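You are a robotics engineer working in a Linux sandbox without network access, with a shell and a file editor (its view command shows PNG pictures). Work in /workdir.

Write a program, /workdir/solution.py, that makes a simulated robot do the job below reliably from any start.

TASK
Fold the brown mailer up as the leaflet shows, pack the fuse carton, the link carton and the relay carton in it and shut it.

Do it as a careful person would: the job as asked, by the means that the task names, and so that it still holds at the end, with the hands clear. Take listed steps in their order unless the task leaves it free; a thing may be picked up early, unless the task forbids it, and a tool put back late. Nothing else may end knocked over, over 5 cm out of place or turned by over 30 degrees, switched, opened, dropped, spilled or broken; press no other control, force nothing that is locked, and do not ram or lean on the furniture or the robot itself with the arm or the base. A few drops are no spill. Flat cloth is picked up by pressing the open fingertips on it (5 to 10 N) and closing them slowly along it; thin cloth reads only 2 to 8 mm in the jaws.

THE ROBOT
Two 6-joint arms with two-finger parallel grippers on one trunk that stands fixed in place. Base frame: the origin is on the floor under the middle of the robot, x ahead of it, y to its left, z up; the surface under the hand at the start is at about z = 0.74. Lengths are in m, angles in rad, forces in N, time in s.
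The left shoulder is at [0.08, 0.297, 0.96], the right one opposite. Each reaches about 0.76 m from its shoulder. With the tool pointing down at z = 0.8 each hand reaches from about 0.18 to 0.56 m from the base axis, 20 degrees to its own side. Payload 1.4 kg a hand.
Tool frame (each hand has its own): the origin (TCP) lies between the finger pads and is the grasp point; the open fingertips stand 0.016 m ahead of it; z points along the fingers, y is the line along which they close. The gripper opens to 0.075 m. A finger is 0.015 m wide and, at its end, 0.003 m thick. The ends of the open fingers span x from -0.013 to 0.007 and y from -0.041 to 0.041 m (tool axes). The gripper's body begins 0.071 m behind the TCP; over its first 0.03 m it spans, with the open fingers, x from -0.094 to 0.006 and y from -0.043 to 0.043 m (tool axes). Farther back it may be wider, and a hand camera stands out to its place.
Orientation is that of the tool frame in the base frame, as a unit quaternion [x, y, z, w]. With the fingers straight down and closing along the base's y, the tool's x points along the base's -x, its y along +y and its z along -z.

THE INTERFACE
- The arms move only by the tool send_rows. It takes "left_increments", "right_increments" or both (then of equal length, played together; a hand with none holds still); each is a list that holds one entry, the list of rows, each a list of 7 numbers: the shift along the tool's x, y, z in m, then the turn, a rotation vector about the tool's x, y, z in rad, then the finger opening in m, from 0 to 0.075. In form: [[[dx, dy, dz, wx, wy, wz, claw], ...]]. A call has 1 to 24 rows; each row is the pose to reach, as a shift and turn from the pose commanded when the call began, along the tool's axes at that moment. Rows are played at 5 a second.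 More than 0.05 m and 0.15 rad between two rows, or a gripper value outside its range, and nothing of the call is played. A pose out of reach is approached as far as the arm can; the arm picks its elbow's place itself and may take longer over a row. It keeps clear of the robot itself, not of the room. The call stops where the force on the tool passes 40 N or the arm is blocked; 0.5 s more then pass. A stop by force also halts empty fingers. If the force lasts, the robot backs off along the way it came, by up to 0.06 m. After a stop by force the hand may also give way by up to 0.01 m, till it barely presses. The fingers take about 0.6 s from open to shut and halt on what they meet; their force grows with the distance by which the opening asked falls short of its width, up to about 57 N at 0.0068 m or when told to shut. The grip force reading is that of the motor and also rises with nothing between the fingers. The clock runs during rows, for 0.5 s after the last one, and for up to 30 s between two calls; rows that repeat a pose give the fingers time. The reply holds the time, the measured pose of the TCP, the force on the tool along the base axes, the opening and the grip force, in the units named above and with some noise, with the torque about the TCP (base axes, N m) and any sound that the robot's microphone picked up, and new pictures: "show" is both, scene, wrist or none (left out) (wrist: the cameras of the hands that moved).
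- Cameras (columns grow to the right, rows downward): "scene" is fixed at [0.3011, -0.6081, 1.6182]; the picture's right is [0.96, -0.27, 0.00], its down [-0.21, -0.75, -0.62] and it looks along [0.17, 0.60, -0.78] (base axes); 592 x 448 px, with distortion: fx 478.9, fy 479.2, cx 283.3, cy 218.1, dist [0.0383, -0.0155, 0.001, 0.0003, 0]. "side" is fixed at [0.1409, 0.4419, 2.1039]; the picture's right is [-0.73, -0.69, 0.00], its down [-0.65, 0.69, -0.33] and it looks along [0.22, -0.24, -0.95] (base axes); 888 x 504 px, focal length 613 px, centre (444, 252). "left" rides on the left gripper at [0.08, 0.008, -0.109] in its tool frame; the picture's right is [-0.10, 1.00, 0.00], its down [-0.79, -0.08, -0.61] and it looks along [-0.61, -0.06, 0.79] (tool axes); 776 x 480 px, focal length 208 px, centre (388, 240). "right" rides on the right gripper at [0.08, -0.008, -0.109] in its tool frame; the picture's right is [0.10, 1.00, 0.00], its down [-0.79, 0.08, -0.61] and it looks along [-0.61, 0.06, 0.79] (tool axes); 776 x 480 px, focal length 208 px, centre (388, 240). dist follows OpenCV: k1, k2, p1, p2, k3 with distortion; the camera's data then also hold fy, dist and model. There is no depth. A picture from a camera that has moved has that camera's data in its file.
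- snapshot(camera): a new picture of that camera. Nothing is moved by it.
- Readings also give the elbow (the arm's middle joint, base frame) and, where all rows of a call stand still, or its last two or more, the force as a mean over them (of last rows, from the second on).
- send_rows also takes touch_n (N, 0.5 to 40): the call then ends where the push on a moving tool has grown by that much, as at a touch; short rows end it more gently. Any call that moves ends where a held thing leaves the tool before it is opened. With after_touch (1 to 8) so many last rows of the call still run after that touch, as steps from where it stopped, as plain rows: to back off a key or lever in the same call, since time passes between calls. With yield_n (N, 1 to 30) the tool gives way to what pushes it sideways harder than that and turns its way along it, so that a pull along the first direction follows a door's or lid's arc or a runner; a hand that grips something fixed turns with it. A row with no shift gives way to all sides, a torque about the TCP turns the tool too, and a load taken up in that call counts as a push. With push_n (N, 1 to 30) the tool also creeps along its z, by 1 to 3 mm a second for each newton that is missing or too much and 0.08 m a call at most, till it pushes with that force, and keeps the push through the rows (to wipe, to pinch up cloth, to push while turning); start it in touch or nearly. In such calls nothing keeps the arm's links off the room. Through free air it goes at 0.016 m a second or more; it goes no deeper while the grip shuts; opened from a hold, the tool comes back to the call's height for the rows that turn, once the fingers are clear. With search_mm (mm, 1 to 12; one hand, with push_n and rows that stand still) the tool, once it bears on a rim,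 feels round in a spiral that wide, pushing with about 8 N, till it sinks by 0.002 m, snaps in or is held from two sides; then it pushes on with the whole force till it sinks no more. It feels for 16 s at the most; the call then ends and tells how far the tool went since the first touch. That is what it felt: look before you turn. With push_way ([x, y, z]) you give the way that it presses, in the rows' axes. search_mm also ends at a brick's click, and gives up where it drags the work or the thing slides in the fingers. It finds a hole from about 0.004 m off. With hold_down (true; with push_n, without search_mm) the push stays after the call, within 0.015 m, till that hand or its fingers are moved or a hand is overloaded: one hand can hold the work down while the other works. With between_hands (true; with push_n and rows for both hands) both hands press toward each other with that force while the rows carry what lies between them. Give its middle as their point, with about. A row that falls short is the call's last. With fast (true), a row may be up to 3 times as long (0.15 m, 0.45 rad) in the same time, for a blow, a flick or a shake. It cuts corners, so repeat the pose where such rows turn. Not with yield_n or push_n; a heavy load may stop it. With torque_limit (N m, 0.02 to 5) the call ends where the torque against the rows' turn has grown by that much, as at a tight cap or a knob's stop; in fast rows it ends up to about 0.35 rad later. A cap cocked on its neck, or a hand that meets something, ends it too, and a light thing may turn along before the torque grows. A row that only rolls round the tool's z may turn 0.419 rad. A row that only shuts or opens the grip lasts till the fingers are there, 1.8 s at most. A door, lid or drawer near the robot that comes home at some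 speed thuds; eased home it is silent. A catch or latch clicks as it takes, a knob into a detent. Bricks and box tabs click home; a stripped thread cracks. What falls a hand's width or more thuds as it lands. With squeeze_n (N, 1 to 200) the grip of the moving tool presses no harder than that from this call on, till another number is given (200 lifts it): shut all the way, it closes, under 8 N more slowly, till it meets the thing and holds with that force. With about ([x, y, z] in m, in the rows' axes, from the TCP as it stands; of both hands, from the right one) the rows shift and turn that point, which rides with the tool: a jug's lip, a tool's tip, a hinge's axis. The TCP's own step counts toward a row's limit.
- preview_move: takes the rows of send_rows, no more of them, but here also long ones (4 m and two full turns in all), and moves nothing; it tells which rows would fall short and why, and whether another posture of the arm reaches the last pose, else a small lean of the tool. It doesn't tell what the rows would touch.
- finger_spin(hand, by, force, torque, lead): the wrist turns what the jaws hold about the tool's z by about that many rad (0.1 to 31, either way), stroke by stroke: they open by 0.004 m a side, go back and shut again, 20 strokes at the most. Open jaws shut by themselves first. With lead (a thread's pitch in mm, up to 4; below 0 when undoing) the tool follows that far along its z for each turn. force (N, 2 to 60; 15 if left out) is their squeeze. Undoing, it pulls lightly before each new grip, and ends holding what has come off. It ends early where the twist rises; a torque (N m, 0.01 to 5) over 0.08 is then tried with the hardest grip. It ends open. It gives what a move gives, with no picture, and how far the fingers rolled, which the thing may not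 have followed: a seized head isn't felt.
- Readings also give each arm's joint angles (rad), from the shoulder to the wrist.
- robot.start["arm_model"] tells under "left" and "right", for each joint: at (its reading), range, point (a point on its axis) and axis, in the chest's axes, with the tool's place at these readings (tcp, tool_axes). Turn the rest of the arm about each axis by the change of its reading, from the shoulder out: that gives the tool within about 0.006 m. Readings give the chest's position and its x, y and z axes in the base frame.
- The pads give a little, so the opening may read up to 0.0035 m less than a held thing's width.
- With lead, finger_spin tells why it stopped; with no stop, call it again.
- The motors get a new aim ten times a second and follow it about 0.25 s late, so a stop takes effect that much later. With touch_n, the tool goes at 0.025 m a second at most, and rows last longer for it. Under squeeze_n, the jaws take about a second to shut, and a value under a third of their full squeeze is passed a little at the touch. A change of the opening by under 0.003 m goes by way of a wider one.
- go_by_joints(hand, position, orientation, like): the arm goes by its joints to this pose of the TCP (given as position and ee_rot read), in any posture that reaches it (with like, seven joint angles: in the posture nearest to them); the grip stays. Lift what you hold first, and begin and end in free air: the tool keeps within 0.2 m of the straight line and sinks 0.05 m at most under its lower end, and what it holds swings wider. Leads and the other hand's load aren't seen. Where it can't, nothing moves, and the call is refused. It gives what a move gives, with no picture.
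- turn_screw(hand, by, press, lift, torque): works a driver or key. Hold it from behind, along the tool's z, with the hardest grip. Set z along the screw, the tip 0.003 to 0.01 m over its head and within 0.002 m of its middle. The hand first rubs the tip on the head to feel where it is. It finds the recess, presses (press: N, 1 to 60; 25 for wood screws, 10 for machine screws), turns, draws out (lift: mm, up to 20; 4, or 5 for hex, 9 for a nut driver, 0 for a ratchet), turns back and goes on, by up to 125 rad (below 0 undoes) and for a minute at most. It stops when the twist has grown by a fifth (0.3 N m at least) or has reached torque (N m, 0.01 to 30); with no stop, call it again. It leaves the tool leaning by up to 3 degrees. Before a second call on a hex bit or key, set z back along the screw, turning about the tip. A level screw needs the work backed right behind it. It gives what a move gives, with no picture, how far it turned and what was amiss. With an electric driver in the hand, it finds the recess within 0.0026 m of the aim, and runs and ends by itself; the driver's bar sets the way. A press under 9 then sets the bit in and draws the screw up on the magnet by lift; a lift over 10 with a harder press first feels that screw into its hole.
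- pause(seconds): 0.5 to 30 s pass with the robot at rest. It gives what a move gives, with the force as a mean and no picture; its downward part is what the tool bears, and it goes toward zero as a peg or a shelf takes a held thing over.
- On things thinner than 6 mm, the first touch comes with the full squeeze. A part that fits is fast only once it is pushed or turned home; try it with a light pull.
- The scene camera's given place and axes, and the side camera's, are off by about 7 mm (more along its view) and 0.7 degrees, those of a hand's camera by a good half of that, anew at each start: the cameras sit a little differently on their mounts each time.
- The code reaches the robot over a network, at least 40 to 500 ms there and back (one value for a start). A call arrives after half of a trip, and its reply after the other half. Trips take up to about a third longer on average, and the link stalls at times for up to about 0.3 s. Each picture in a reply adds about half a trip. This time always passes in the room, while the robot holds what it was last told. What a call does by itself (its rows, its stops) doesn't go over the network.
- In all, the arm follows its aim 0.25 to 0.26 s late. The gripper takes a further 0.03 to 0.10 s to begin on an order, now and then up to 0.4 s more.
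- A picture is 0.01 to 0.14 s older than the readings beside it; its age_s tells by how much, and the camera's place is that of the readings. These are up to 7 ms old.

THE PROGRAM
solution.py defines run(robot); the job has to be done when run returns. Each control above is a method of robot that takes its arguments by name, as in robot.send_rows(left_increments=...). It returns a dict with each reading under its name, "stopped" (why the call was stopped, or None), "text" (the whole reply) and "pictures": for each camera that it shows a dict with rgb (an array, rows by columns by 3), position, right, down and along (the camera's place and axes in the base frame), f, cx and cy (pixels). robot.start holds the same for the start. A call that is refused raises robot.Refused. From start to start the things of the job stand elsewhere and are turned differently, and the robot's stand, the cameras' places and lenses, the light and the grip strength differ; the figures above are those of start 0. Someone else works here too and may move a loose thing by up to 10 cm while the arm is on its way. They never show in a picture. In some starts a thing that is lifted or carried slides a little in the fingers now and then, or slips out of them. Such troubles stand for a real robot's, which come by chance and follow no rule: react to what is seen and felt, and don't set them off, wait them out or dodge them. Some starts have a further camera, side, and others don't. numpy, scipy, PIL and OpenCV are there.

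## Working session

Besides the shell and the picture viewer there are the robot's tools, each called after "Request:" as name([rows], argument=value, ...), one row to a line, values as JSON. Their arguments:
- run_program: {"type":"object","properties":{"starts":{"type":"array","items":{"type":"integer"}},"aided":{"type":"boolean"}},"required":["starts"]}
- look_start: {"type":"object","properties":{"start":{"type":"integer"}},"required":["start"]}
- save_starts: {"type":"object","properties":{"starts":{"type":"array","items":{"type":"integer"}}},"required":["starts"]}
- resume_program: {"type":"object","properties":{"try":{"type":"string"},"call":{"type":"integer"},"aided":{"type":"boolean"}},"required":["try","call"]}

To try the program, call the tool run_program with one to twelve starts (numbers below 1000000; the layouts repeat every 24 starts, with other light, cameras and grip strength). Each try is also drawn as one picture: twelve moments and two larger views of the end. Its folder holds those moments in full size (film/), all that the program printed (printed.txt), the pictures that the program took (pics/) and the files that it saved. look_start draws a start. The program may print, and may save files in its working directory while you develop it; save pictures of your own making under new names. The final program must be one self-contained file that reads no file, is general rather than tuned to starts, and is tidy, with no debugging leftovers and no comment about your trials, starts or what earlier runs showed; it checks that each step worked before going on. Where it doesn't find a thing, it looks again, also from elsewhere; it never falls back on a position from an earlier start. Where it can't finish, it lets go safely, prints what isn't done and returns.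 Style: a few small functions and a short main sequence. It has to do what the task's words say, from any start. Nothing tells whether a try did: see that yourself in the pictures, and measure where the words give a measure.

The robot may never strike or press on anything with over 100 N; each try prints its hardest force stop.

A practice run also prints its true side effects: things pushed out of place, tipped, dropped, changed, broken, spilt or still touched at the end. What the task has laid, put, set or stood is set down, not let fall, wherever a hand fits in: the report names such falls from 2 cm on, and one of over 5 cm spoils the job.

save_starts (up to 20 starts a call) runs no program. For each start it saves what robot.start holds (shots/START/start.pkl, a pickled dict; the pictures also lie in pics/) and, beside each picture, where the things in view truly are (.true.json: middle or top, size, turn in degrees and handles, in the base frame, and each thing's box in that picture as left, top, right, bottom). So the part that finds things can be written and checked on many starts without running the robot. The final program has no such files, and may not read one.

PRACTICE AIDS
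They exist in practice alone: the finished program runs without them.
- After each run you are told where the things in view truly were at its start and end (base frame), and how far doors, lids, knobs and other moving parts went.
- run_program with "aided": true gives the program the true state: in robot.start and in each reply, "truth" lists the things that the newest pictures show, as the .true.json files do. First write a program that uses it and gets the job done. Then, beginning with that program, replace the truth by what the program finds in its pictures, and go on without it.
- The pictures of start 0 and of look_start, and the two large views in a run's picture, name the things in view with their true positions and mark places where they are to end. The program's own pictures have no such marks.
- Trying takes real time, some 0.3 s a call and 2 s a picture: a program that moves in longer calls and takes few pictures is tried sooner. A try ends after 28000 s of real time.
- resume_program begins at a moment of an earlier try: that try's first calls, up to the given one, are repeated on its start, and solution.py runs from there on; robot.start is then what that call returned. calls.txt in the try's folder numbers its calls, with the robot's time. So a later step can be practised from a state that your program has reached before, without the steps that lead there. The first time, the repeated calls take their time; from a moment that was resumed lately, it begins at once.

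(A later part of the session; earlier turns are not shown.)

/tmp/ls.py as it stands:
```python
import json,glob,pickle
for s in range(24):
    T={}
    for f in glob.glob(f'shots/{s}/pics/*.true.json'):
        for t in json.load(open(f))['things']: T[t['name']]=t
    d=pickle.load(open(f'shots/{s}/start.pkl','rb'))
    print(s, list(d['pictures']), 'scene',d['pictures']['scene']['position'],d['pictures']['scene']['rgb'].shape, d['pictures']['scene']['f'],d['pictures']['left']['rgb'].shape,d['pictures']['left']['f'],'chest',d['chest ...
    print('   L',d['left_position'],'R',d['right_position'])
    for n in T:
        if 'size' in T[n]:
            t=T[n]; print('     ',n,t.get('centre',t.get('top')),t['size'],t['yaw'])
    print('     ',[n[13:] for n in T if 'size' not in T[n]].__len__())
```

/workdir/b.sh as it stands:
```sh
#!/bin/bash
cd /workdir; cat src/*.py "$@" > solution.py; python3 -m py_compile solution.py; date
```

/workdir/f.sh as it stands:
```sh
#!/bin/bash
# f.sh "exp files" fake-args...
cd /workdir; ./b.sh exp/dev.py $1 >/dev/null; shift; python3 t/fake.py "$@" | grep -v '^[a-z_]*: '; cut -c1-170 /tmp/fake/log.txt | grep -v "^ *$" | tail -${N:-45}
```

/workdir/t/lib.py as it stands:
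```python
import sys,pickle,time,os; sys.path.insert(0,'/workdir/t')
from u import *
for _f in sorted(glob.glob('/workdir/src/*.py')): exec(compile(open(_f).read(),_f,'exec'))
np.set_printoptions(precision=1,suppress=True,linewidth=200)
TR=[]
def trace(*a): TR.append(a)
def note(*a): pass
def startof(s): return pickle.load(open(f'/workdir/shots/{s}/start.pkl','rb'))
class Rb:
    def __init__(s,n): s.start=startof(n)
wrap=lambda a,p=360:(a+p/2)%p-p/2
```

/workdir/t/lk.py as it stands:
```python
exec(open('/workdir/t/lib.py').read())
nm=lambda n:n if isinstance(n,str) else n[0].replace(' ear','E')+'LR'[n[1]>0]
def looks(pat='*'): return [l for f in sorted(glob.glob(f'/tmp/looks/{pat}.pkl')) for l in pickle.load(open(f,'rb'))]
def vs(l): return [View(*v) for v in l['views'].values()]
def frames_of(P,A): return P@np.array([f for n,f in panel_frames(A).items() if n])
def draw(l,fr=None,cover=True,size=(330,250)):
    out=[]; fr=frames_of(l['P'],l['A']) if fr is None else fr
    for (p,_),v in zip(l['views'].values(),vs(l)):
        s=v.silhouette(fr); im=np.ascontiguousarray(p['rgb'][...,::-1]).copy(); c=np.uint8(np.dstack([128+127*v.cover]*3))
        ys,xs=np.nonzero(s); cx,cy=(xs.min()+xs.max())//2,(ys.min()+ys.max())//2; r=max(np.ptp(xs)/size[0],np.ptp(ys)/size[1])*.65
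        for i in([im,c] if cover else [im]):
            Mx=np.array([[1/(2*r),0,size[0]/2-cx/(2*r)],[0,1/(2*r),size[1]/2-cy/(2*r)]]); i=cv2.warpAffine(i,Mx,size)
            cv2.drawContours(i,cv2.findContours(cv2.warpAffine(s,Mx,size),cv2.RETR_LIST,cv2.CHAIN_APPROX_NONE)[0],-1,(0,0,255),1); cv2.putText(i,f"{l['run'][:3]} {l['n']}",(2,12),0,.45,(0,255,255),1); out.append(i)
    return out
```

```bash
cd /workdir && cat src/60_pack.py src/70_shut.py src/90_main.py exp/dev.py exp/f1.py exp/f2.py exp/f3.py t/ghost.py
```

```text
SHELF = [(530, 385), (470, 462), (440, 395), (420, 535)]


def seek(cell, *cartons):
    """Look for cartons, from other places too, and give their poses."""
    views = []
    for out in (370, 520, 240):
        rest(cell, out=out)
        views += cell.views()
        frames = [locate(views, carton) for carton in cartons]
        if all(frame is not None for frame in frames):
            return frames
    raise Trouble("a carton is not found")


def carton_grip(carton, tilt=32, lean=0, skew=0, quarters=0):
    """The open fingers at two sides of a carton, in its own axes."""
    axes = turn(Z, skew + 90 * quarters) @ turn(X, lean) @ pointing(0, tilt)
    return touch((carton.size[2] - 15) * Z, axes, 16 * Z, min(75, carton.size[1 - quarters] + 24 + abs(skew) / 2))


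def all_grips(carton):
    """Grips for a carton that lies anyhow, the plainest first."""
    turns = product((10, 0, 20, 32, 43), (0, 8, -8), (0, 12, -12, 24, -24, 35, -35), range(1 + (carton.size[0] < 60)))
    return [carton_grip(carton, *each) for each in sorted(turns, key=lambda each: np.abs(each) @ [0, 2, 1, 20])]


def first_in_reach(hand, frames, grips):
    """The first pose of a carton, taken from either end, and the first grip with which the hand reaches it."""
    for frame, grip in product(frames, grips):
        for end in sorted([frame, frame @ hinge(Z, Z, 180)], key=lambda end: -(end @ grip.pose)[:, 0] @ hand.step.pose[:, 0]):
            if hand.reaches(*[shifted(moved(end, grip), height * Z) for height in (0, 70)]):
                return end, grip
    return None, None


def nearer_hand(cell, frame):
    return cell.left if frame[1, 3] > 0 else cell.right


def pick(cell, carton, frame, grips, height):
    """Lift a carton with the first of the grips that is in reach. Gives the hand and how it holds the carton."""
    hand = nearer_hand(cell, frame)
    for looks in range(4):
        frame, grip = first_in_reach(hand, [frame], grips)
        require(grip, f"the {carton.name} is out of reach")
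        above = shifted(moved(frame, grip), 70 * Z)
        if looks and row_count(hand.step, above, 50) < 3:
            break
        cell.swing({hand: above})
        frame = locate(cell.views(hand.name, "scene"), carton)
        require(frame is not None, f"the {carton.name} is no longer there")
    cell.move({hand: [above, shifted(above, -48 * Z)]}, speed=60)
    cell.move({hand: [shifted(above, -70 * Z)]}, speed=25)
    hand.berth = hand.step._replace(gap=0)
    cell.move({hand: [hand.berth]}, settle=4, squeeze_n=25)
    cell.move({hand: [shifted(hand.berth, height * Z)]}, speed=60)
    note(f"picked {carton.name}", hand.name)
    require(hand.opening > 20, f"the {carton.name} is not in the fingers")
    skew = (heading_of(grip.pose @ hinge(Z, Z, 90)) + 45) % 90 - 45
    return hand, moved(hinge(Z, Z, -skew), grip._replace(gap=0))


def set_down(cell, hand, step, height, clear):
    cell.move({hand: [shifted(step, height * Z), shifted(step, 8 * Z)]})
    cell.move({hand: [step._replace(push=np.r_[-2 * Z, 0, 0, 0])]}, speed=20)
    note(" down")
    step, hand.berth = step._replace(gap=min(75, hand.opening + clear)), None
    cell.move({hand: [step, step, step, shifted(step, max(70, height) * Z)]}, speed=60)


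def park(mailer, carton):
    """Set a carton aside, clear of the blank and of the hands' ways, and turned as it is to be packed."""
    cell = mailer.cell
    frame, *others = seek(cell, carton, *[other for other in CARTONS if other != carton])
    hand, grip = pick(cell, carton, frame, all_grips(carton), 40)
    taken = np.concatenate([mailer.outline(), *[carry(other, np.outer([-1, 0, 1], 40 * X)) for other in others]])
    spots = sorted([lying(x, -hand.side * y, 0) for x, y in SHELF], key=lambda spot: -min(60, *norm(taken - spot[:3, 3], axis=1)))
    spot, grip = first_in_reach(hand, spots, [grip])
    require(grip, "no free place is in reach")
    set_down(cell, hand, moved(spot, grip), 40, 20)


def pack(mailer, carton):
    cell, place, grips = mailer.cell, pose([*carton.place, CARD], turn(Z, 90)), [carton_grip(carton)]
    release(mailer)
    frame, = seek(cell, carton)
    inside = all(abs(inv(mailer.pose) @ frame)[:2, 3] < [95, 57])
    if not inside and (abs(frame[1, 0]) > 0.5 or not first_in_reach(nearer_hand(cell, frame), [frame], grips)[1]):
        park(mailer, carton)
        frame, = seek(cell, carton)
    hand, grip = pick(cell, carton, frame, grips, 79 if inside else 40)
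    beside = moved(mailer.pose @ pose([230 * hand.side, 0, 82], turn(Z, 90)), grip)
    cell.move({hand: [beside if inside else shifted(beside, -42 * Z)]})
    mailer.look("scene", hand.name)
    cell.move({hand: [beside]})
    set_down(cell, hand, moved(mailer.pose @ place, grip), 79, 7)
    note("packed", hand.name)
    require(shows(*cell.views(hand.name), carton, mailer.pose @ place), f"the {carton.name} is not seen in the mailer")
    cell.move({hand: [shifted(beside, 18 * Z)._replace(gap=60)]})


def on_wing(angles, angle, spot):
    _, crease, axis, _ = PANELS["wing", 1]
    return carry(panel_frames(angles)["lid"] @ hinge(crease, axis, angle), spot)


def break_wing(worker):
    """A push on the wing would only bend the lid: pinch the wing and twist it till its crease gives."""
    def pinched(angle, gap=0, angles={"back": 90}):
        return touch(on_wing(angles, angle, (119, 192, CARD / 2)), pointing(174 - angle, 58), 16 * Z, gap)

    ready = pinched(0, 60, worker.mailer.angles)
    worker.move(shifted(ready, 55 * X), ready, pinched(0, 30), speed=60)
    worker.pinch(pinched(0))
    worker.move(*[pinched(angle) for angle in arc(0, 84)], speed=60)
    note(" twisted")
    worker.move(*[pinched(angle) for angle in arc(84, 38)], speed=60)
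    let_go(worker, 30, 65)


def fold_wing(worker):
    """One finger leads the wing round, the other stays behind the lid, till they pinch it almost flat."""
    angles, wing = worker.mailer.angles, ("wing", worker.side)

    def astride(angle, clear=5, behind=26):
        tip = on_wing(angles, angle, (136, 192, -clear))
        gap = np.clip(on_wing(angles, 0, (0, 192, -behind))[1] - tip[1], 1, 75)
        return touch(tip, turn(X, 9 - angle / 13) @ pointing(180, 60), (0, gap / 2, 16), gap)

    hold_front(worker.other)
    worker.approach(shifted(astride(0, 30), [70, -25, 50]))
    if angles[wing] < 25:
        break_wing(worker)
    worker.move(shifted(astride(0, 30), 40 * X), astride(0, 30), speed=50)
    work_crease(worker, [astride(angle) for angle in arc(0, 160)] + through(astride, (160, 5, 26), (164, 0, 0)), 10, speed=50)
    worker.move(*[astride(angle) for angle in arc(160, 75)], speed=50)
    worker.shift([50, -65, 20])
    worker.look_down({wing: 97})
    require(angles[wing] > 75, "the wing has sprung back")


def fold_tuck(worker):
    """Crease the tuck flap, with the lid leant back to suit the wrist."""
    stages = np.linspace((88, 0, max(12, worker.mailer.angles["tuck"])), (88, -30, 108), 14)
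    pinch_tuck(worker)
    worker.move(*[tuck_grip(*stage, force=2) for stage in stages], speed=70)
    note(" tuck bent")
    worker.check_pinch()
    worker.move(tuck_grip(88, -15, 84), tuck_grip(88, 0, 58), speed=70)
    let_go(worker, 40, 60)
    worker.mailer.angles.update(lid=-6, tuck=58)


def hold_side(worker):
    """Take the outer edge of a side wall's top between the fingertips and press it down, clear of the lid's way."""
    def at_edge(out, up, force=0):
        return touch(np.array([99 + out, 0, 66 + up]), leaning(42, 20), (6, 4.5, 16), 9, -force * (Z + X / 8))

    worker.approach(at_edge(60, 50))
    worker.move(at_edge(25, 8), speed=60)
    worker.move(at_edge(6, 3.5), at_edge(-3, 3), at_edge(-3, 0), at_edge(-3, 0, 24), speed=20, settle=2)
    note("holds", worker.hand.name)
    require(worker.hand.lag < 12, "the fingers have slid off the side wall")


def square_back(worker):
    """Draw the back wall upright, so that the shut lid reaches the front wall."""
    def behind(clear, force=0):
        return touch(np.array([-10, 63 + clear, 54]), pointing(173, 33), 16 * Z, 0, -force * Y)

    worker.move(shifted(behind(18), 35 * Z), behind(18), speed=60)
    worker.move(behind(4), behind(0, 9), speed=20, settle=3)
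    note(" squared")
    worker.move(behind(10), speed=40)


def on_lid(lid, depth, nod, tilt, gap, back, down):
    """The far finger's tip on the lid, so deep behind the tuck flap's crease, pushing back and down."""
    spot = carry(panel_frames({"back": 90, "lid": lid})["lid"], (0, 236.2 - depth, 0))
    return touch(spot, turn(X, nod) @ pointing(180, tilt), (6, -gap / 2, 16), gap, back * Y - down * Z)


def lead_lid(worker, *stages):
    for pair in zip(stages, stages[1:]):
        worker.move(*through(on_lid, *pair), speed=40)
        note(f" lead {pair[1][:3]}")


def tuck_in(worker, tucked):
    """Draw the lid forward, and take its corner between the fingers so that the tuck flap curls in behind the front wall."""
    angles = worker.mailer.angles
    start = angles["lid"] + 1.5 * (angles["back"] - 90) - 16, 12, 8, 46, 1, 0, 0
    worker.approach(shifted(on_lid(*start), [145, 0, 25]))
    worker.move(shifted(on_lid(*start), 25 * Z), on_lid(*start), speed=60)
    lead_lid(worker, start, (47, 12, -5, 48, 1, 0, 0), (48, 14, -5, 48, 52, 0, 0), (50, 26, 19, 46, 50, 1, 1.5),
             (53, 36, 28, 39, 42, 2, 2.5), (71, 37, 44, 29, 42, 2.5, 2), tucked)
    require(worker.hand.lag < 10, "the tuck flap has caught on something")


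def shut(worker):
    mailer, tucked = worker.mailer, (82, 36, 20, 27, 38, 1, 2)
    release(mailer)
    hold_side(worker.other)
    if mailer.angles["lid"] < 70:
        fold_tuck(worker)
        tuck_in(worker, tucked)
    else:
        worker.approach(shifted(on_lid(*tucked), 70 * Z))
        worker.move(on_lid(*tucked), speed=40)
    lead_lid(worker, tucked, (87, 34, 0, 25, 38, 0, 2), (90, 34, -3, 25, 38, -1, 8))
    note("pressed", worker.hand.name)
    worker.cell.pause(20)
    require((worker.hand.at - worker.hand.step.pose)[2, 3] < 7, "the lid does not go down")
    worker.shift(25 * Z, speed=60)
    square_back(worker)
    for each in worker, worker.other:
        each.shift(30 * Z, [70, -20, 90], speed=60)
    rest(worker.cell)
    mailer.look(expect={"back": 90, "lid": 90, "tuck": 90})
    note("shut")
    require(mailer.angles["lid"] > 72, "the lid has come up again")


def withdraw(cell, hand):
    """Put back a carton that the hand carries, let go of anything else, and back out of the work."""
    if hand.berth and hand.opening > 15:
        cell.move({hand: [shifted(hand.step, (hand.berth.pose[2, 3] + 79 - hand.step.pose[2, 3]) * Z)]})
        set_down(cell, hand, hand.berth, 79, 20)
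    here, hand.berth = Step(hand.step.pose, min(75, hand.opening + 20)), None
    if here.pose[2, 3] < 940 or here.pose[0, 3] > 340:
        out = shifted(here, -60 * here.pose[:3, 2])
        for step in here, out, shifted(out, [0, -40 * hand.side, max(0, 870 - out.pose[2, 3])]):
            cell.move({hand: [step]}, speed=60, settle=1, squeeze_n=200)


def attempt(mailer, work, *arguments):
    """Do a piece of work; where it goes wrong, back off, look for the mailer and begin again."""
    cell = mailer.cell
    for number in range(4):
        try:
            if number and work is not survey:
                mailer.search()
            return work(*arguments)
        except (Trouble, cell.robot.Refused) as trouble:
            print(f"{work.__name__}: {trouble}")
        mailer.holder = None
        for hand, move in product(cell.hands.values(), (withdraw, rest)):
            with suppress(Trouble, cell.robot.Refused):
                move(cell, hand)
    raise Trouble(f"{work.__name__} keeps going wrong")


def fold_up(mailer, do):
    do(survey, mailer)
    for carton in CARTONS:
        do(park, mailer, carton)
    side = 1 if abs(heading_of(mailer.pose)) < 90 else -1
    first, second = Worker(mailer, side), Worker(mailer, -side)
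    do(line_up, mailer, side)
    do(raise_front, mailer, side)
    do(raise_back, mailer, -side)
    do(hold_front, second)
    for worker, name in product((first, second), ("back ear", "front ear")):
        do(fold_ear, worker, name)
    for worker in second, first:
        do(roll_side, worker)


def fill(mailer, do):
    for carton in CARTONS:
        do(pack, mailer, carton)


def close(mailer, do):
    left, right = Worker(mailer, -1), Worker(mailer, 1)
    do(fold_wing, right)
    do(fold_wing, left)
    do(shut, left)


def run(robot):
    mailer = Mailer(Cell(robot))
    stages = {"folding the mailer up": fold_up, "packing the cartons": fill, "shutting the mailer": close}
    for done, stage in enumerate(stages.values()):
        try:
            stage(mailer, partial(attempt, mailer))
        except Trouble as trouble:
            print(f"Stopped, as {trouble}. Not done: {', '.join(list(stages)[done:])}.")
            return
    print("The mailer is folded, packed and shut.")

import pickle,os,sys,time,copy
np.set_printoptions(precision=1,suppress=True,linewidth=200)
LOG=open('log.txt','w'); REC=[]; TR=[]
def log(*a): print(*a,file=LOG,flush=True)
_print=print
def print(*a,**k):
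    _print(*a,**k)
    if not k: _print('!!',D.n,*a,file=LOG,flush=True)
def trace(*a):
    TR.append(a)
    if a[0]!='fit': log('  ',*a)
STD={'stops so far','taken','stopped','text','clock','pictures','truth','chest position','chest axes'}
SHORT={'front wall':'front','back wall':'back','lid':'lid','tuck flap':'tuck'}
for _s,_n in((1,'right '),(-1,'left ')):
    for _a,_b in(('outer','outer wall'),('rim','wall top'),('inner','inner wall'),('wing','lid wing'),('front ear',)*2,('back ear',)*2): SHORT[_n+_b]=(_a,_s)
wrap=lambda a,p=360:(a+p/2)%p-p/2
nm=lambda n:n if isinstance(n,str) else n[0].replace(' ear','E')+'LR'[n[1]>0]
HK=('bias','base','mount','gap','plan','push','joints','force','opening','adrift')
class Spy:
    def __init__(s,robot):
        s.r=robot; s.Refused=robot.Refused; s.fake=type(robot).__name__=='FakeRobot'; s.start=robot.start
        s.no=int(sys.argv[1]) if s.fake else int(os.getcwd().split('start')[-1].split('_')[0])
        s.n=0; s.A={}; s.A0={}; s.M=s.M0=None; s.K={}; s.G=np.eye(4); s.m=None; s.S={}; s.last=None; s.clock=0; s.see(robot.start)
    def see(s,r):
        for t in r.get('truth') or []:
            if 'now' in t and t['name'][13:] in SHORT: s.A[SHORT[t['name'][13:]]]=t['now']
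            if t['name']=='brown mailer': s.M=(*[round(1000*v) for v in t['centre'][:2]],round(t['yaw']),t['tilt'])
            if t['name'].endswith('carton'): s.K[t['name']]=(*[round(1000*v) for v in t['centre']],round(t['yaw']),t.get('tilt'))
    def keep(s):
        m=s.m
        if m: s.S[s.n]=copy.deepcopy(dict(h={h.name:{k:getattr(h,k) for k in HK} for h in m.cell.hands.values()},scene=m.cell.scene,m={k:v for k,v in vars(m).items() if k not in('cell','holder')},holder=m.holder and m.holder.side,d={k:getattr(s,k) for k in('A','M','K','G','n')}))
    def __getattr__(s,name):
        def call(**k):
            s.keep(); r=getattr(s.r,name)(**k); s.n+=1; s.see(r); s.clock=r.get('clock',s.clock)
            s.last=next((h for h in('left','right') if h+'_increments' in k),s.last)
            x={a:v for a,v in r.items() if a not in STD and not a.startswith(('left_','right_')) and 'allow' not in a}
            if x or r['stopped']: log('  #',s.n,x or '',r['stopped'] or '')
            REC.append(dict(n=s.n,call=name,r={a:v for a,v in r.items() if a!='pictures'},pics=r['pictures'],A=dict(s.A),M=s.M,K=dict(s.K))); return r
        return call
def note(tag='',*cams):
    m=D.m; h=getattr(m.cell,D.last or 'left')
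    if not D.fake and PICS and not tag.startswith(' '):
        for cam in('scene',*cams): D.snapshot(camera=cam)
    Bi=inv(m.pose); ch={n:a for n,a in D.A.items() if abs(a-D.A0.get(n,0))>.9}; D.A0.update(ch)
    log(D.n,f'{D.clock:.0f}s',tag.strip(),f"{h.name[0]} e{(carry(Bi@h.at,16*Z)-carry(Bi@h.step.pose,16*Z)).round().astype(int)} F{(Bi[:3,:3]@h.force).round().astype(int)} g{h.opening:.1f}".replace('  ',' ').replace('[ ','['),D.M if D.M!=D.M0 else '',' '.join(f'{nm(k)}={v:.0f}' for k,v in ch.items())); D.M0=D.M
    if D.fake: log('      ',D.r.report())
def judge(m,err=None):
    if not D.M:
        log(D.n,'   look',TR[-1][1:3],m.numbers().round())
        if err: raise err
        return
    P=D.G@lying(*D.M[:3]); e=offset(P,m.pose); e=np.r_[e[:2],np.degrees(e[5])]; ea={n:m.angles[n]-D.A.get(n,0) for n in m.free}
    bad=norm(e[:2])>7 or abs(e[2])>3; worse=[n for n,v in ea.items() if abs(v)>15]
    if not D.fake: log(D.n,'   look',*TR[-1][1:3],e.round(),' '.join(f'{nm(n)}{v:+.0f}' for n,v in ea.items() if abs(v)>2.5),'BAD' if bad or worse else '',err or '')
    if D.fake or HELP and bad: m.pose=P
    for n in [n for n in PANELS if n in m.free or m.angles[n]] if D.fake else worse if HELP else []: m.angles[n]=D.A.get(n,0)
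    if err and not HELP: raise err
def install():
    global locate,calibrate,shows,survey,attempt
    att=attempt
    def attempt(m,w,*a): log(D.n,'==',w.__name__,*[x if isinstance(x,(str,int)) else getattr(x,'side','') if isinstance(x,Worker) else getattr(x,'name','') for x in a],f'{D.clock:.0f}s'); return att(m,w,*a)
    fit,loc,cal,init=Mailer.fit,locate,calibrate,Mailer.__init__
    def i(m,c): init(m,c); D.m=m
    def f(m,views):
        try: D.fake or fit(m,views)
        except Trouble as e: return judge(m,e)
        judge(m)
    def l(views,c):
        k=D.K.get(c.name); P=k and D.G@lying(k[0],k[1],k[3])
        if D.fake: return P
        p=loc(views,c)
        log(D.n,'   locate',c.name[:5],len(views),k,None if p is None else np.r_[(p-P)[:2,3],wrap(heading_of(p)-heading_of(P),180)].round() if k else np.r_[p[:2,3],heading_of(p)].round()); return p
    def k(c,m,*a):
        cal(c,m,*a); log(D.n,'calibrated',TR[-1][1:3],m.numbers(),D.M,*[np.degrees(h.bias[3:]) for h in c.hands.values()])
        if D.M: D.G=m.pose@inv(lying(*D.M[:3]))
    Mailer.__init__,Mailer.fit,locate,calibrate=i,f,l,k
    if D.fake:
        class V: table=np.zeros(1); card=np.ones(1,bool); overlap=lambda f:0
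        Cell.views=lambda c,*a:c.pause(.5) or [V]*len(a or 'abc'); Mailer.find=f; calibrate=lambda *a:note(' surveyed'); shows=lambda *a:True
def restore(run,n):
    S=pickle.load(open(f'/workdir/runs/{run}_start{D.no}/states.pkl','rb')); D.start=S['start']; S=S[n]; m=Mailer(Cell(D))
    for h in m.cell.hands.values(): vars(h).update(S['h'][h.name])
    vars(m).update(S['m']); m.cell.scene=S['scene']; m.holder=m.cell.hands.get(S['holder']); vars(D).update(S['d']); return m
def known():
    S=pickle.load(open(f'/workdir/runs/061_start{D.no}/states.pkl','rb'))[58]; m=Mailer(Cell(D))
    for h in m.cell.hands.values(): vars(h).update({k:S['h'][h.name][k] for k in('bias','base','mount')})
    m.pose=S['m']['pose']; m.cell.scene=S['scene']; D.G=S['d']['G']; rest(m.cell); return m
def fresh(**A):
    m=Mailer(Cell(D)); m.pose=D.r.B; rest(m.cell); D.r.set({(k if k[-1] not in'LR' else (k[:-1].replace('E',' ear'),1 if k[-1]=='R' else -1)):v for k,v in A.items()}); m.look(expect={n:0 for n in PANELS if nm(n) in A}); m.loose=['lid'] if 'innerL' in A else [n for n in('front','back','tuck') if n in A]; return m
PICS,HELP=True,False
_run=run
def run(robot):
    global D
    D=Spy(robot); install(); t0=time.time()
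    try: go()
    except Trouble as e: log('TROUBLE',e)
    finally:
        D.keep(); log('END',D.n,f'{D.clock:.0f}s real {time.time()-t0:.0f}s',D.M,D.K,' '.join(f'{nm(k)}={v:.0f}' for k,v in D.A.items()))
        pickle.dump(REC,open('rec.pkl','wb')); pickle.dump(dict(D.S,start=D.start),open('states.pkl','wb'))
def go(): _run(D)
def go():
    m=fresh(front=83,back=78,tuck=-7,frontEL=90,frontER=90,backEL=86,backER=86); L,R=Worker(m,-1),Worker(m,1)
    if os.environ.get('SW'): L,R=R,L
    roll_side(R); note(" one"); roll_side(L); note(" two")
def go():
    m=fresh(front=87,back=87,lid=-3,tuck=2,frontEL=90,frontER=90,backEL=90,backER=90,outerL=90,outerR=90,rimL=90,rimR=90,innerL=90,innerR=90); L,R=Worker(m,-1),Worker(m,1)
    note('x')
    if os.environ.get('P'):
        for c in CARTONS: pack(m,c)
    for w in R,L: fold_wing(w); note(' wing')
    shut(L)
def go():
    if D.fake:
        d=D.r.d
        for k in CARTONS*("CART" in os.environ):
            F=D.r.B@pose([*k.place,3.1],turn(Z,90))@inv(D.r.K[k.name]); a=D.r.m.body(k.name).jntadr[0]; a=D.r.m.jnt_qposadr[a]; d.qpos[a:a+7]=np.r_[F[:3,3]/1000,np.roll(Rotation.from_matrix(F[:3,:3]).as_quat(),1)]
        m=fresh(front=89,back=85,lid=float(os.environ.get('LID',-5)),tuck=float(os.environ.get('TUCK',1)),frontEL=90,frontER=90,backEL=90,backER=90,outerL=90,outerR=90,rimL=90,rimR=90,innerL=90,innerR=90,wingL=99,wingR=99)
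    else: m=restore('055',627)
    shut(Worker(m,-1))
# kinematic sweep of the whole job over calibrations and pose errors (dev only)
exec(open('/workdir/t/lib.py').read()); exec(open('/workdir/t/geo.py').read())
import collections,copy
from multiprocessing import Pool
NZ=float(os.environ.get('NZ',1))
def where():
    f=sys._getframe(2); n=[]
    while f:
        if '/src/' in f.f_code.co_filename and f.f_code.co_name not in('solve','rows','move','swing','play','attempt','run','fold_up','fill','close','<dictcomp>','<listcomp>','shift','pinch','work_crease','approach','lead'): n.append(f'{f.f_code.co_name}:{f.f_lineno}')
        f=f.f_back
    return '>'.join(n[::-1])
def job(a):
    run_,seed=a; rng=np.random.default_rng(seed*1000+int(run_.split('start')[1])); U=lambda *s:rng.uniform(-1,1,len(s))*s*NZ
    S=pickle.load(open(f'/workdir/runs/{run_}/states.pkl','rb')); c=Cell(type('R',(),{'start':S['start'],'Refused':KeyError})); s=S[58]
    for h in c.hands.values(): vars(h).update(s['h'][h.name]); h.force=np.array([0,0,20.])
    m=Mailer(c); T=truth(rng.integers(24)); P=lambda t:lying(t['centre'][0]*1000,t['centre'][1]*1000,t['yaw']); m.pose=P(T['brown mailer']); K={k.name:P(T[k.name]) for k in CARTONS}; out=[]
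    def jog(*s): e=U(*s); m.pose=lying(*(m.pose[:2,3]+e[:2]),heading_of(m.pose)+e[2])
    def solve(h,goal,near):
        q=h.chain.inverse(inv(h.base)@goal,near,h.bend)
        if q is None:
            r=least_squares(lambda q:offset(h.true(q),goal)*[1,1,1,57,57,57],np.clip(near,*(h.chain.limits+[1e-6,-1e-6]).T),bounds=h.chain.limits.T); q=r.x
            out.append((where(),'MISS',-norm(r.fun),f'{run_[9:]} {h.name[0]} J{np.argmin(abs(h.chain.limits-q[:,None]).min(1))+1} {m.numbers()[:3].round()}'))
        return q
    def play(c,rows,options):
        w=where()
        for h,own in rows.items():
            inc=np.array(h.increments(own)); F=[np.eye(4)]+[nudge(r[:6]*[1e3,1e3,1e3,1,1,1]) for r in inc]; d=np.array([offset(a,b) for a,b in zip(F,F[1:])]); r=max(norm(d[:,:3],axis=1).max()/50,norm(d[:,3:],axis=1).max()/.15)
            tag=f'{run_[9:]} {h.name[0]} {m.numbers()[:3].round()}'
            if r>.95: out.append((w,'ROW',-r,tag))
            Q=np.array([h.plan]+[q for q,*_ in own]); j=np.degrees(abs(np.diff(Q,axis=0)).max())
            if j>17: out.append((w,'JUMP',-j,tag))
            mg=np.degrees(abs(h.chain.limits-Q[1:,:,None]).min((0,2)))
            if mg.min()<4: out.append((w,'limit',mg.min(),tag+f' J{mg.argmin()+1}'))
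            for q,g,_ in own[::-4]:
                t=h.true(q); V=carry(t,BODY[h.side]); b=np.hypot(np.maximum(V[:,0]-150,0),np.maximum(0,np.maximum(830-V[:,2],V[:,2]-895))).min()
                if b<25: out.append((w,'beam',b,tag))
                if V[:,2].min()<755: out.append((w,'table',V[:,2].min()-740,tag))
            h.plan,h.gap,h.push=own[-1]; h.joints=h.plan
            h.opening=max(9,h.gap) if h.gap else 37 if 'pick' in w or 'set_down' in w or 'pack' in w else 60 if 'span' in w else 3
            if 'seat_tabs' in w and h.push[2]<-9: c.clicks=2
    BODY={sd:np.concatenate([v for k,v in hand_parts(0,sd).items() if k in('cam','motor','body')]) for sd in(1,-1)}
    def look(m,*cams,expect=()):
        for n,v in dict(expect).items(): m.angles[n]=v+U(7 if n=='back' and v<85 else 3)[0]
        jog(1.5,1.5,.7)
    G=globals(); o={k:G[k] for k in('drag','tow','set_down','pick')}; held=[]
    def drag_(m,way,deg):
        st=[s@m.pose for s in glide(carry(m.pose,MIDDLE),way,deg)]; n=press_tracks(c,st).shape[1]; o['drag'](m,way,deg); m.pose=st[max(1,round((n-1)*rng.uniform(.5,.95)))]; jog(6,6,3); held.append(0)
    def tow_(w,g): o['tow'](w,g); jog(8,15 if abs(heading_of(g)+90)>5 else 8,4); w.hand.plan=w.hand.joints=solve(w.hand,m.pose@inv(g)@w.hand.step.pose,w.hand.plan)
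    def pick_(c,k,*a): r=o['pick'](c,k,*a); held.append((k,r[1])); return r
    def down_(c,h,step,*a): o['set_down'](c,h,step,*a); k,g=held[-1]; K[k.name]=step.pose@inv(g.pose)@pose(np.r_[U(4,4),0],turn(Z,U(3)[0]))
    Hand.solve,Cell.play,Cell.pause,Cell.views,Mailer.look,Mailer.search=solve,play,lambda *a:0,lambda c,*a:[0]*len(a or 'abc'),look,lambda m:0
    G.update(drag=drag_,tow=tow_,pick=pick_,set_down=down_,locate=lambda v,k:K[k.name],shows=lambda *a:1,survey=lambda m:0)
    def do(w,*a):
        try: w(*a)
        except Trouble as e: out.append((w.__name__,'TROUBLE',0,f'{run_[9:]} {e} {m.numbers()[:3].round()}'))
        if w is line_up: out.append(('line_up','drags',-held.count(0),''))
        if w is raise_back: jog(8,25,3)
    for st in fold_up,fill,close: st(m,do)
    G.update(o); best={}
    for w,k,v,t in out:
        if (w,k) not in best or v<best[w,k][0]: best[w,k]=(v,t)
    return best
if __name__=='__main__':
    J=[(r,s) for r in [f'061_start{i}' for i in range(12)]+['050_start22','050_start18'] for s in range(int(sys.argv[1]))]; R=collections.defaultdict(list)
    for b in Pool(2).map(job,J):
        for k,v in b.items(): R[k].append(v)
    print(len(J),'jobs')
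    for (w,k),v in sorted(R.items(),key=lambda x:(x[0][1],x[0][0])): print(k,w,len(v),'%.1f'%min(v)[0],min(v)[1])
```

```bash
cd /workdir && cat t/ls.py t/lo.py | head -80; nproc; (NZ=1.2 python3 t/ghost.py 3 2>&1 | tail -40)
```

```text
# offline test of search() on all three-view looks, with stale pose/angles
exec(open('/workdir/t/lk.py').read())
from multiprocessing import Pool
import copy
def job(f):
    rng=np.random.default_rng(len(f)+int(f.split('start')[1][:-4])); out=[]
    for l in pickle.load(open(f,'rb')):
        if len(l['views'])<3 or sys.argv[2:] and not l['stage'].startswith(sys.argv[2]) or not l['before']['loose']: continue
        V=vs(l)
        for amp in 0,90:
            m=Mailer(None); vars(m).update(copy.deepcopy(l['before'])); m.cell=type('C',(),{'views':lambda *a:V})(); m.angles.update({k:v for k,v in l['A'].items() if m.angles[k] or k=='back'})
            if l['stage'].startswith('shut'): m.angles.update(lid=-6,tuck=58)
            u=rng.uniform(0,7); m.pose=l['P']@pose(amp*np.r_[np.cos(u),np.sin(u),0],turn(Z,rng.uniform(-1,1)*amp/3)); ok=1
            try: m.search()
            except Trouble: ok=0
            e=offset(l['P'],m.pose); ea={nm(n):round(m.angles[n]-l['A'][n]) for n in m.free}
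            out.append((f[11:-4],l['n'],l['stage'][:9],amp,ok,round(norm(e[:2])),round(np.degrees(e[5])),ea))
    return out
if __name__=='__main__':
    R=sum(Pool(2).map(job,sorted(glob.glob(f'/tmp/looks/{sys.argv[1]}*'))),[]); B=[r for r in R if not r[4] or r[5]>5 or abs(r[6])>2 or abs(r[7].get('lid',0))>8]
    print(len(R),len(B)); [print(*r) for r in B[:30]]
exec(open('/workdir/t/lk.py').read())
from multiprocessing import Pool
import copy
TR=[]
def trace(*a): TR.append(a)
def job(a):
    pat,loose,amp=a; rng=np.random.default_rng(int(pat[9:])); out=[]; carry_={}; first=True
    for l in looks(pat):
        if l['before']['loose']!=['lid']: continue
        m=Mailer(None); vars(m).update(copy.deepcopy(l['before'])); V=vs(l)
        m.cell=type('C',(),{'views':lambda *a:V})()
        if l['stage'].startswith('shut') and first: first=False; carry_={k:v for k,v in carry_.items() if k=='back'}
        m.angles.update(carry_); u=rng.uniform(0,7); m.pose=m.pose@pose(amp*np.r_[np.cos(u),np.sin(u),0],turn(Z,rng.uniform(-1,1)*amp/5))
        ex={n:(97 if n[0]=='wing' else 84 if len(l['after']['free'])==2 else 90) for n in l['after']['free'] if n!='lid' or 'tuck' in l['after']['free']}
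        try: m.look(expect=ex)
        except Trouble: pass
        carry_={k:m.angles[k] for k in ('front','back','lid','tuck')}
        e=offset(l['P'],m.pose); F,G=panel_frames(m.angles),panel_frames(l['A'])
        d=lambda n,p:norm(carry(m.pose@F[n],p)-carry(l['P']@G[n],p))
        out.append((pat[9:],l['n'],l['stage'][:9],TR[-1][2],norm(e[:2]),abs(np.degrees(e[5])),max(d('lid',(s*92,192,0)) for s in(1,-1)),d('tuck',(-56,273,0)),m.angles['back']-l['A']['back'],m.angles['lid']-l['A']['lid'],m.angles['tuck']-l['A']['tuck'],m.angles['front']-l['A']['front']))
    return out
if __name__=='__main__':
    pats=[os.path.basename(f)[:-4] for f in glob.glob('/tmp/looks/066*')]
    for amp,loose in product((0,60),(['lid'],)):
        R=sum(Pool(2).map(job,[(p,loose,amp) for p in pats]),[]); A=np.array([r[3:] for r in R])
        print(amp,loose,len(R),(A[:,1]>9).sum()); print(' rms',np.sqrt((A**2).mean(0)).round(2),' 95%',np.percentile(abs(A),95,axis=0).round(1),' max',abs(A).max(0).round(1))
        for r in [max(R,key=lambda r:abs(r[i])) for i in(3,4,6,7,11)]: print('   ',r[:3],np.round(r[3:],1))
2
42 jobs
beam park:78>pick:55 1 19.0 11 r [ 479.   99. -147.]
beam park:78>pick:56 3 16.2 11 r [ 479.   99. -147.]
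beam park:78>pick:58 3 16.2 11 r [ 479.   99. -147.]
beam park:78>pick:59 1 22.4 11 r [ 479.   99. -147.]
drags line_up 42 -6.0 
limit fold_wing:32 4 0.0 1 l [433.  -7. -97.] J4
limit line_up:172>drag:151 2 2.8 0 r [369. -49. -54.] J4
limit park:78>pick:52 2 0.6 0 r [ 455. -161.  -51.] J6
limit park:78>pick:55 2 0.6 0 r [ 455. -161.  -51.] J6
limit park:78>pick:56 2 0.6 0 r [ 455. -161.  -51.] J6
limit park:78>pick:58 2 0.6 0 r [ 455. -161.  -51.] J6
limit park:78>pick:59 2 0.6 0 r [ 455. -161.  -51.] J6
limit raise_front:263>look_down:36 2 0.7 6 l [ 401.  -79. -177.] J4
limit raise_front:265>rest:84 2 1.6 6 l [ 400.  -80. -178.] J4
limit roll_side:454>let_go:242 1 0.0 1 l [430.  -2. -97.] J4
limit roll_side:455>rest:84 1 0.8 1 l [430.  -2. -97.] J4
limit shut:107>tuck_in:94 1 3.6 1 l [433.  -9. -97.] J4
table roll_side:442>raise_side:379 42 13.5 0 r [419.   7. -85.]
```

```bash
cd /workdir && KS=.7 MU=.4 N=70 ./f.sh exp/f1.py 22 425 0 -90
```

```text
dry run ok
7 10s hold front l e[0 0 0] F[0 -1 8] g3.2 (425, 0, -90, 0) front=90 back=73 tuck=-7 frontER=90 backER=86 frontEL=90 backEL=86
       Lf/front:57N
10 14s lifted l e[-2 1 -1] F[0 0 -1] g3.2 (424, 0, -90, 14) front=76 back=68 outerL=2
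       Lf/front:60N
12 18s down l e[0 -1 -1] F[1 0 13] g3.2 (424, 0, -90, 0) front=90 back=73 outerR=7 rimR=4 innerR=4 outerL=0
       Rf/innerR:2N Lf/front:72N Rf/table:5
13 24s under r e[1 0 -1] F[1 0 0] g-4.0  backER=89 outerR=88 rimR=2 innerR=2
       Rf/innerR:2N Lf/front:64N Rf/table:5
15 26s 135 r e[0 0 1] F[1 -1 1] g73.7  backER=92 outerR=90 rimR=38
       Rf/innerR:3N Lf/front:57N
16 29s prebent r e[-2 0 2] F[0 0 2] g63.7  backER=86 outerR=75 rimR=85 innerR=4
       Rf/innerR:2N Rf/outerR:0N Lf/front:58N Rf/rimR:9 Rf/front_earR:9
17 32s left l e[0 0 0] F[1 0 0] g26.0  front=83
       Rf/innerR:1N Rf/outerR:0 Lf/front:1N
23 45s upright l e[0 -5 -1] F[-1 -1 6] g3.1 (425, 0, -90, 0) back=89 lid=4 tuck=-0 backER=88 outerR=76 rimR=84
       Rf/innerR:1N Lf/tuck:62N Rf/outerR:0
24 47s astride 190 r e[2 2 1] F[4 -1 3] g54.4  backER=90 outerR=90 rimR=92 innerR=6
       Rf/innerR:3N Rf/outerR:5N Lf/tuck:66N Rf/front_earR:3 RF/wingR:8 Rf/back_earR:8
26 51s steep r e[1 1 1] F[1 0 1] g32.3  outerR=89 rimR=88 innerR=70
       Rf/innerR:4N Rf/outerR:5N Lf/tuck:64N RF/outerR:0 RF/rimR:2 Rf/rimR:2 Rf/front_earR:3 Rf/back_earR:4 RF/front_earR:5 Rm5/tuck:7 Rf/floor:7 RF/innerR:7 RF/wingR:8 R
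27 54s home r e[1 0 0] F[0 0 1] g9.8  outerR=90 rimR=90 innerR=90
       Rf/innerR:9N RF/outerR:1N Rf/outerR:10N Lf/tuck:64N RF/innerR:0 RF/rimR:1 Rf/rimR:1 Rf/front_earR:3 Rf/back_earR:3 RF/front_earR:3 Rm5/tuck:7 Rf/floor:7
28 56s slid r e[1 1 3] F[0 -2 6] g9.8  
       Rf/innerR:9N RF/innerR:1N RF/outerR:0N Rf/outerR:11N Lf/tuck:60N Rf/rimR:1 RF/rimR:1 Rf/front_earR:3 Rf/back_earR:3 RF/front_earR:3 Rf/floor:6 Rm5/tuck:7
29 57s eased r e[0 0 0] F[0 0 0] g13.3  
       Lf/tuck:60N Rf/outerR:1N RF/outerR:1 RF/rimR:2 Rf/innerR:0N Rf/rimR:2 RF/innerR:2 Rf/front_earR:3 Rf/back_earR:4 Rf/floor:4 RF/front_earR:4 Rf/table:7 Rm5/tuck:7
30 61s pressed r e[1 1 -3] F[-4 1 24] g43.4 (425, 0, -89, 0) rimR=92 innerR=89
       Rf/outerR:10N Rf/rimR:25N Lf/tuck:61N Rf/innerR:0 Rf/front_earR:3 Rf/back_earR:7 Rf/floor:7 RF/outerR:7 Rm5/tuck:7 Rf/table:8 RF/innerR:9 RF/rimR:9
32 66s left l e[0 0 0] F[0 0 0] g40.0 (428, 1, -89, 0) back=84 lid=-0 tuck=-7 rimR=90 innerR=90
       Rf/outerR:12N Rf/rimR:25N Lf/tuck:60N Rf/innerR:0 Rf/front_earR:3
36 75s one r e[0 0 0] F[-1 1 0] g60.0  
41 82s hold front r e[0 0 0] F[0 -1 8] g3.1  front=90
       Rf/front:60N
44 86s lifted r e[1 -2 -2] F[-1 0 -1] g3.2 (425, 2, -89, 8) front=83
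       Rf/front:62N
46 90s down r e[1 -1 0] F[0 0 14] g3.2 (427, 1, -89, 0) front=90 outerL=6 rimL=4 innerL=4
       Lf/innerL:1N Rf/front:62N Lf/table:5
47 95s under l e[-1 0 -1] F[-1 0 0] g-4.0  backEL=89 outerL=88 rimL=2 innerL=2
       Lf/innerL:3N Rf/front:63N Lf/table:5
49 97s 135 l e[0 0 1] F[-1 -1 1] g73.7 (428, 0, -89, 0) outerL=90 rimL=37
       Lf/innerL:3N Rf/front:67N
50 100s prebent l e[2 0 2] F[0 0 2] g63.7  backEL=86 outerL=75 rimL=85 innerL=4
       Lf/innerL:1N Rf/front:68N Lf/outerL:1
52 103s astride 190 l e[-1 1 1] F[-3 -1 3] g54.4  backEL=90 outerL=90 rimL=92 innerL=6
       Lf/innerL:2N Lf/outerL:3N Rf/front:60N Lf/front_earL:3
54 106s steep l e[1 1 1] F[-1 0 1] g32.3 (429, -1, -89, 0) outerL=89 rimL=88 innerL=70
       Lf/innerL:4N Lf/outerL:6N Rf/front:62N LF/outerL:1 Lf/rimL:3 LF/rimL:3 Lf/front_earL:3 Lf/back_earL:5 LF/front_earL:5 Lf/floor:7 LF/innerL:8
55 110s home l e[2 0 1] F[1 -1 1] g9.9  rimL=90 innerL=90
       Lf/innerL:5N LF/innerL:6N Lf/outerL:12N Rf/front:58N LF/outerL:0 LF/rimL:1 Lf/rimL:1 LF/front_earL:3 Lf/front_earL:3 Lf/back_earL:4 Lf/floor:7
56 112s slid l e[2 1 3] F[0 -1 5] g9.8  
       LF/innerL:4N Lf/innerL:9N Rf/front:61N Lf/outerL:11N LF/outerL:0 LF/rimL:1 Lf/rimL:1 LF/front_earL:3 Lf/front_earL:3 Lf/back_earL:3 Lf/floor:6
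57 112s eased l e[0 0 0] F[0 0 0] g13.3  outerL=90
       Rf/front:59N LF/innerL:0N Lf/innerL:0N LF/rimL:2 Lf/rimL:2 Lf/outerL:2 LF/outerL:3 Lf/floor:4 LF/front_earL:4 Lf/front_earL:4 Lf/back_earL:4 Lf/table:7
58 117s pressed l e[1 -1 -3] F[7 1 22] g43.3 (428, -1, -89, 0) rimL=91 innerL=89
       Lf/outerL:6N Lf/rimL:25N Rf/front:61N Lf/innerL:0 Lf/front_earL:3 LF/innerL:7 Lf/floor:7 LF/rimL:8 Lf/table:8 Lf/back_earL:9
62 125s two l e[0 0 0] F[1 1 0] g60.0 (428, -2, -89, 0) rimL=90 innerL=90
       Lf/outerL:9N Lf/rimL:24N Rf/front:60N Lf/innerL:0 Lf/front_earL:3
END 62 125s real 18s (428, -2, -89, 0) {'fuse carton': (530, 385, 740, 0, 0), 'link carton': (530, -385, 740, 0, 0), 'relay carton': (470, 462, 740, 0, 0)} front=90 back=
!! 62 dry run ok
```

```bash
cd /workdir && MU=.5 N=60 ./f.sh exp/f2.py 22 425 0 -90 | grep -v '^      '; LID=54 TUCK=42 N=30 ./f.sh exp/f3.py 22 425 0 -90 | grep -v '^      '; LID=80 TUCK=100 N=30 ./f.sh exp/f3.py 22 425 0 -90 | grep -v '^      '
```

```text
dry run ok
2 3s x l e[0 0 0] F[0 0 0] g60.0 (425, 0, -90, 0) front=87 back=86 lid=-3 tuck=2 frontER=90 backER=90 outerR=90 rimR=90 innerR=90 frontEL=90 backEL=90 outerL=90 rimL=90 i
7 10s hold front l e[0 0 0] F[0 -1 8] g3.2  front=90
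12 21s twisted r e[-3 0 0] F[0 0 0] g3.2 (427, 1, -90, 0) back=91 lid=-2 wingR=89
14 26s left r e[0 0 0] F[-1 1 0] g30.0 (427, 2, -90, 0) back=86 lid=-3 wingR=50
18 36s over r e[2 -1 0] F[3 0 1] g15.3 (426, 5, -89, 0) lid=-2 wingR=163
22 45s wing r e[0 0 0] F[0 0 0] g-4.0 (425, 5, -90, 0) lid=-3 wingR=95
23 48s left l e[0 0 0] F[1 0 0] g26.0  front=87
29 58s hold front r e[0 1 0] F[0 -1 8] g3.2 (426, 5, -90, 0) front=90
34 69s twisted l e[3 0 0] F[0 0 0] g3.1 (428, 3, -90, 0) back=91 lid=-2 wingL=89
36 73s left l e[0 0 0] F[1 1 0] g30.0 (428, 2, -90, 0) back=87 lid=-3 wingL=50
40 84s over l e[-1 0 -1] F[-1 0 0] g15.3 (431, 0, -90, 0) front=88 back=88 wingL=163
44 93s wing l e[0 0 0] F[0 0 0] g-4.0  back=87 wingL=95
45 95s left r e[0 0 0] F[-1 0 0] g26.0  front=87
50 106s holds r e[1 0 0] F[3 0 24] g10.0 (432, 2, -90, 0) rimR=91 innerR=89
55 114s upright l e[-1 0 0] F[0 -1 5] g3.0 (431, 2, -90, 0) back=91 lid=-2 tuck=4
56 117s tuck bent l e[0 0 3] F[-3 -3 3] g3.0 (433, 3, -91, 0) back=83 lid=-21 tuck=105 rimR=90
58 121s left l e[0 0 0] F[1 0 0] g40.0 (433, 4, -91, 0) back=89 lid=-3 tuck=62
62 132s lead (47, 12, -5) l e[0 2 1] F[0 1 1] g1.0 (431, 4, -90, 0) back=91 lid=45 rimR=91
63 133s lead (48, 14, -5) l e[0 2 1] F[0 1 0] g52.0  
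64 134s lead (50, 26, 19) l e[1 -4 -1] F[1 -1 1] g50.1 (431, 5, -90, 0) back=90 lid=54 tuck=87
65 136s lead (53, 36, 28) l e[1 -7 -4] F[0 -4 3] g42.3  back=84 lid=66 tuck=102
66 137s lead (71, 37, 44) l e[1 -3 -3] F[0 -4 4] g42.1 (432, 5, -90, 0) front=86 lid=82 tuck=105
67 138s lead (82, 36, 20) l e[1 0 0] F[0 -1 2] g38.0  front=84 lid=88 tuck=87
68 140s lead (87, 34, 0) l e[1 -1 0] F[0 -1 1] g38.0  back=89 tuck=89
69 141s lead (90, 34, -3) l e[-1 -5 -2] F[0 0 7] g38.0 (431, 5, -90, 0) front=86 back=91 lid=91
69 141s pressed l e[-1 -5 -2] F[0 0 7] g38.0  
73 148s squared l e[-2 -4 1] F[-2 8 4] g-4.5 (426, 6, -88, 0) 
78 160s shut l e[0 0 0] F[0 0 0] g60.0  rimR=90 innerR=90
END 78 160s real 22s (426, 6, -88, 0) {'fuse carton': (530, 385, 740, 0, 0), 'link carton': (530, -385, 740, 0, 0), 'relay carton': (470, 462, 740, 0, 0)} front=86 back=9
!! 78 dry run ok
dry run ok
12 24s upright l e[-1 -5 -7] F[0 -1 3] g3.0 (425, 3, -90, 0) back=84 lid=16 tuck=32
13 27s tuck bent l e[1 -1 7] F[-7 -9 10] g3.0 (429, 3, -92, 0) lid=-14 tuck=99 innerR=90
15 31s left l e[0 0 0] F[1 0 0] g40.0 (428, 3, -92, 0) back=87 lid=8 tuck=58 innerR=89
19 40s lead (47, 12, -5) l e[1 2 1] F[0 1 0] g1.0 (427, 4, -91, 0) back=91 lid=45
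20 42s lead (48, 14, -5) l e[1 2 1] F[0 1 1] g52.0  
21 43s lead (50, 26, 19) l e[1 -5 -2] F[0 -1 2] g50.1  back=90 lid=54 tuck=85
22 44s lead (53, 36, 28) l e[0 -8 -5] F[-1 -5 3] g42.3 (428, 4, -91, 0) back=84 lid=68 tuck=97
23 46s lead (71, 37, 44) l e[0 -1 0] F[-2 -5 6] g42.0  front=91 lid=81 tuck=108
24 47s lead (82, 36, 20) l e[1 1 1] F[0 -1 2] g38.1  front=84 back=85 lid=87 tuck=88
25 48s lead (87, 34, 0) l e[1 0 0] F[0 -1 1] g38.0  back=88 lid=89
26 50s lead (90, 34, -3) l e[-1 -5 -2] F[1 0 6] g38.0  front=88 back=91 lid=91
26 50s pressed l e[-1 -5 -2] F[1 0 6] g38.0  
30 57s squared l e[-4 -4 0] F[-3 7 3] g-4.5 (421, 5, -89, 0) 
35 68s shut l e[0 0 0] F[0 0 0] g60.0 (420, 5, -89, 0) rimR=90 innerR=90
END 35 68s real 12s (420, 5, -89, 0) {'fuse carton': (530, 385, 740, 0, 0), 'link carton': (530, -385, 740, 0, 0), 'relay carton': (470, 462, 740, 0, 0)} front=88 back=91
!! 35 dry run ok
dry run ok
6 10s holds r e[0 1 0] F[3 0 23] g9.9 (425, 2, -90, 0) front=89 back=91 lid=86 tuck=100 frontER=90 backER=90 outerR=90 rimR=91 innerR=89 wingR=99 frontEL=90 backEL=90 out
10 18s lead (87, 34, 0) l e[-1 -1 -2] F[0 -1 0] g38.0  lid=88
11 19s lead (90, 34, -3) l e[-3 -5 -3] F[0 0 6] g38.0  lid=91
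11 19s pressed l e[-3 -5 -3] F[0 0 6] g38.0  
15 26s squared l e[-3 -3 1] F[-3 8 3] g-4.5 (419, 4, -88, 0) lid=86
20 37s shut l e[0 0 0] F[0 0 0] g60.0  rimR=90 innerR=90
END 20 37s real 5s (419, 4, -88, 0) {'fuse carton': (530, 385, 740, 0, 0), 'link carton': (530, -385, 740, 0, 0), 'relay carton': (470, 462, 740, 0, 0)} front=89 back=91 
!! 20 dry run ok
```

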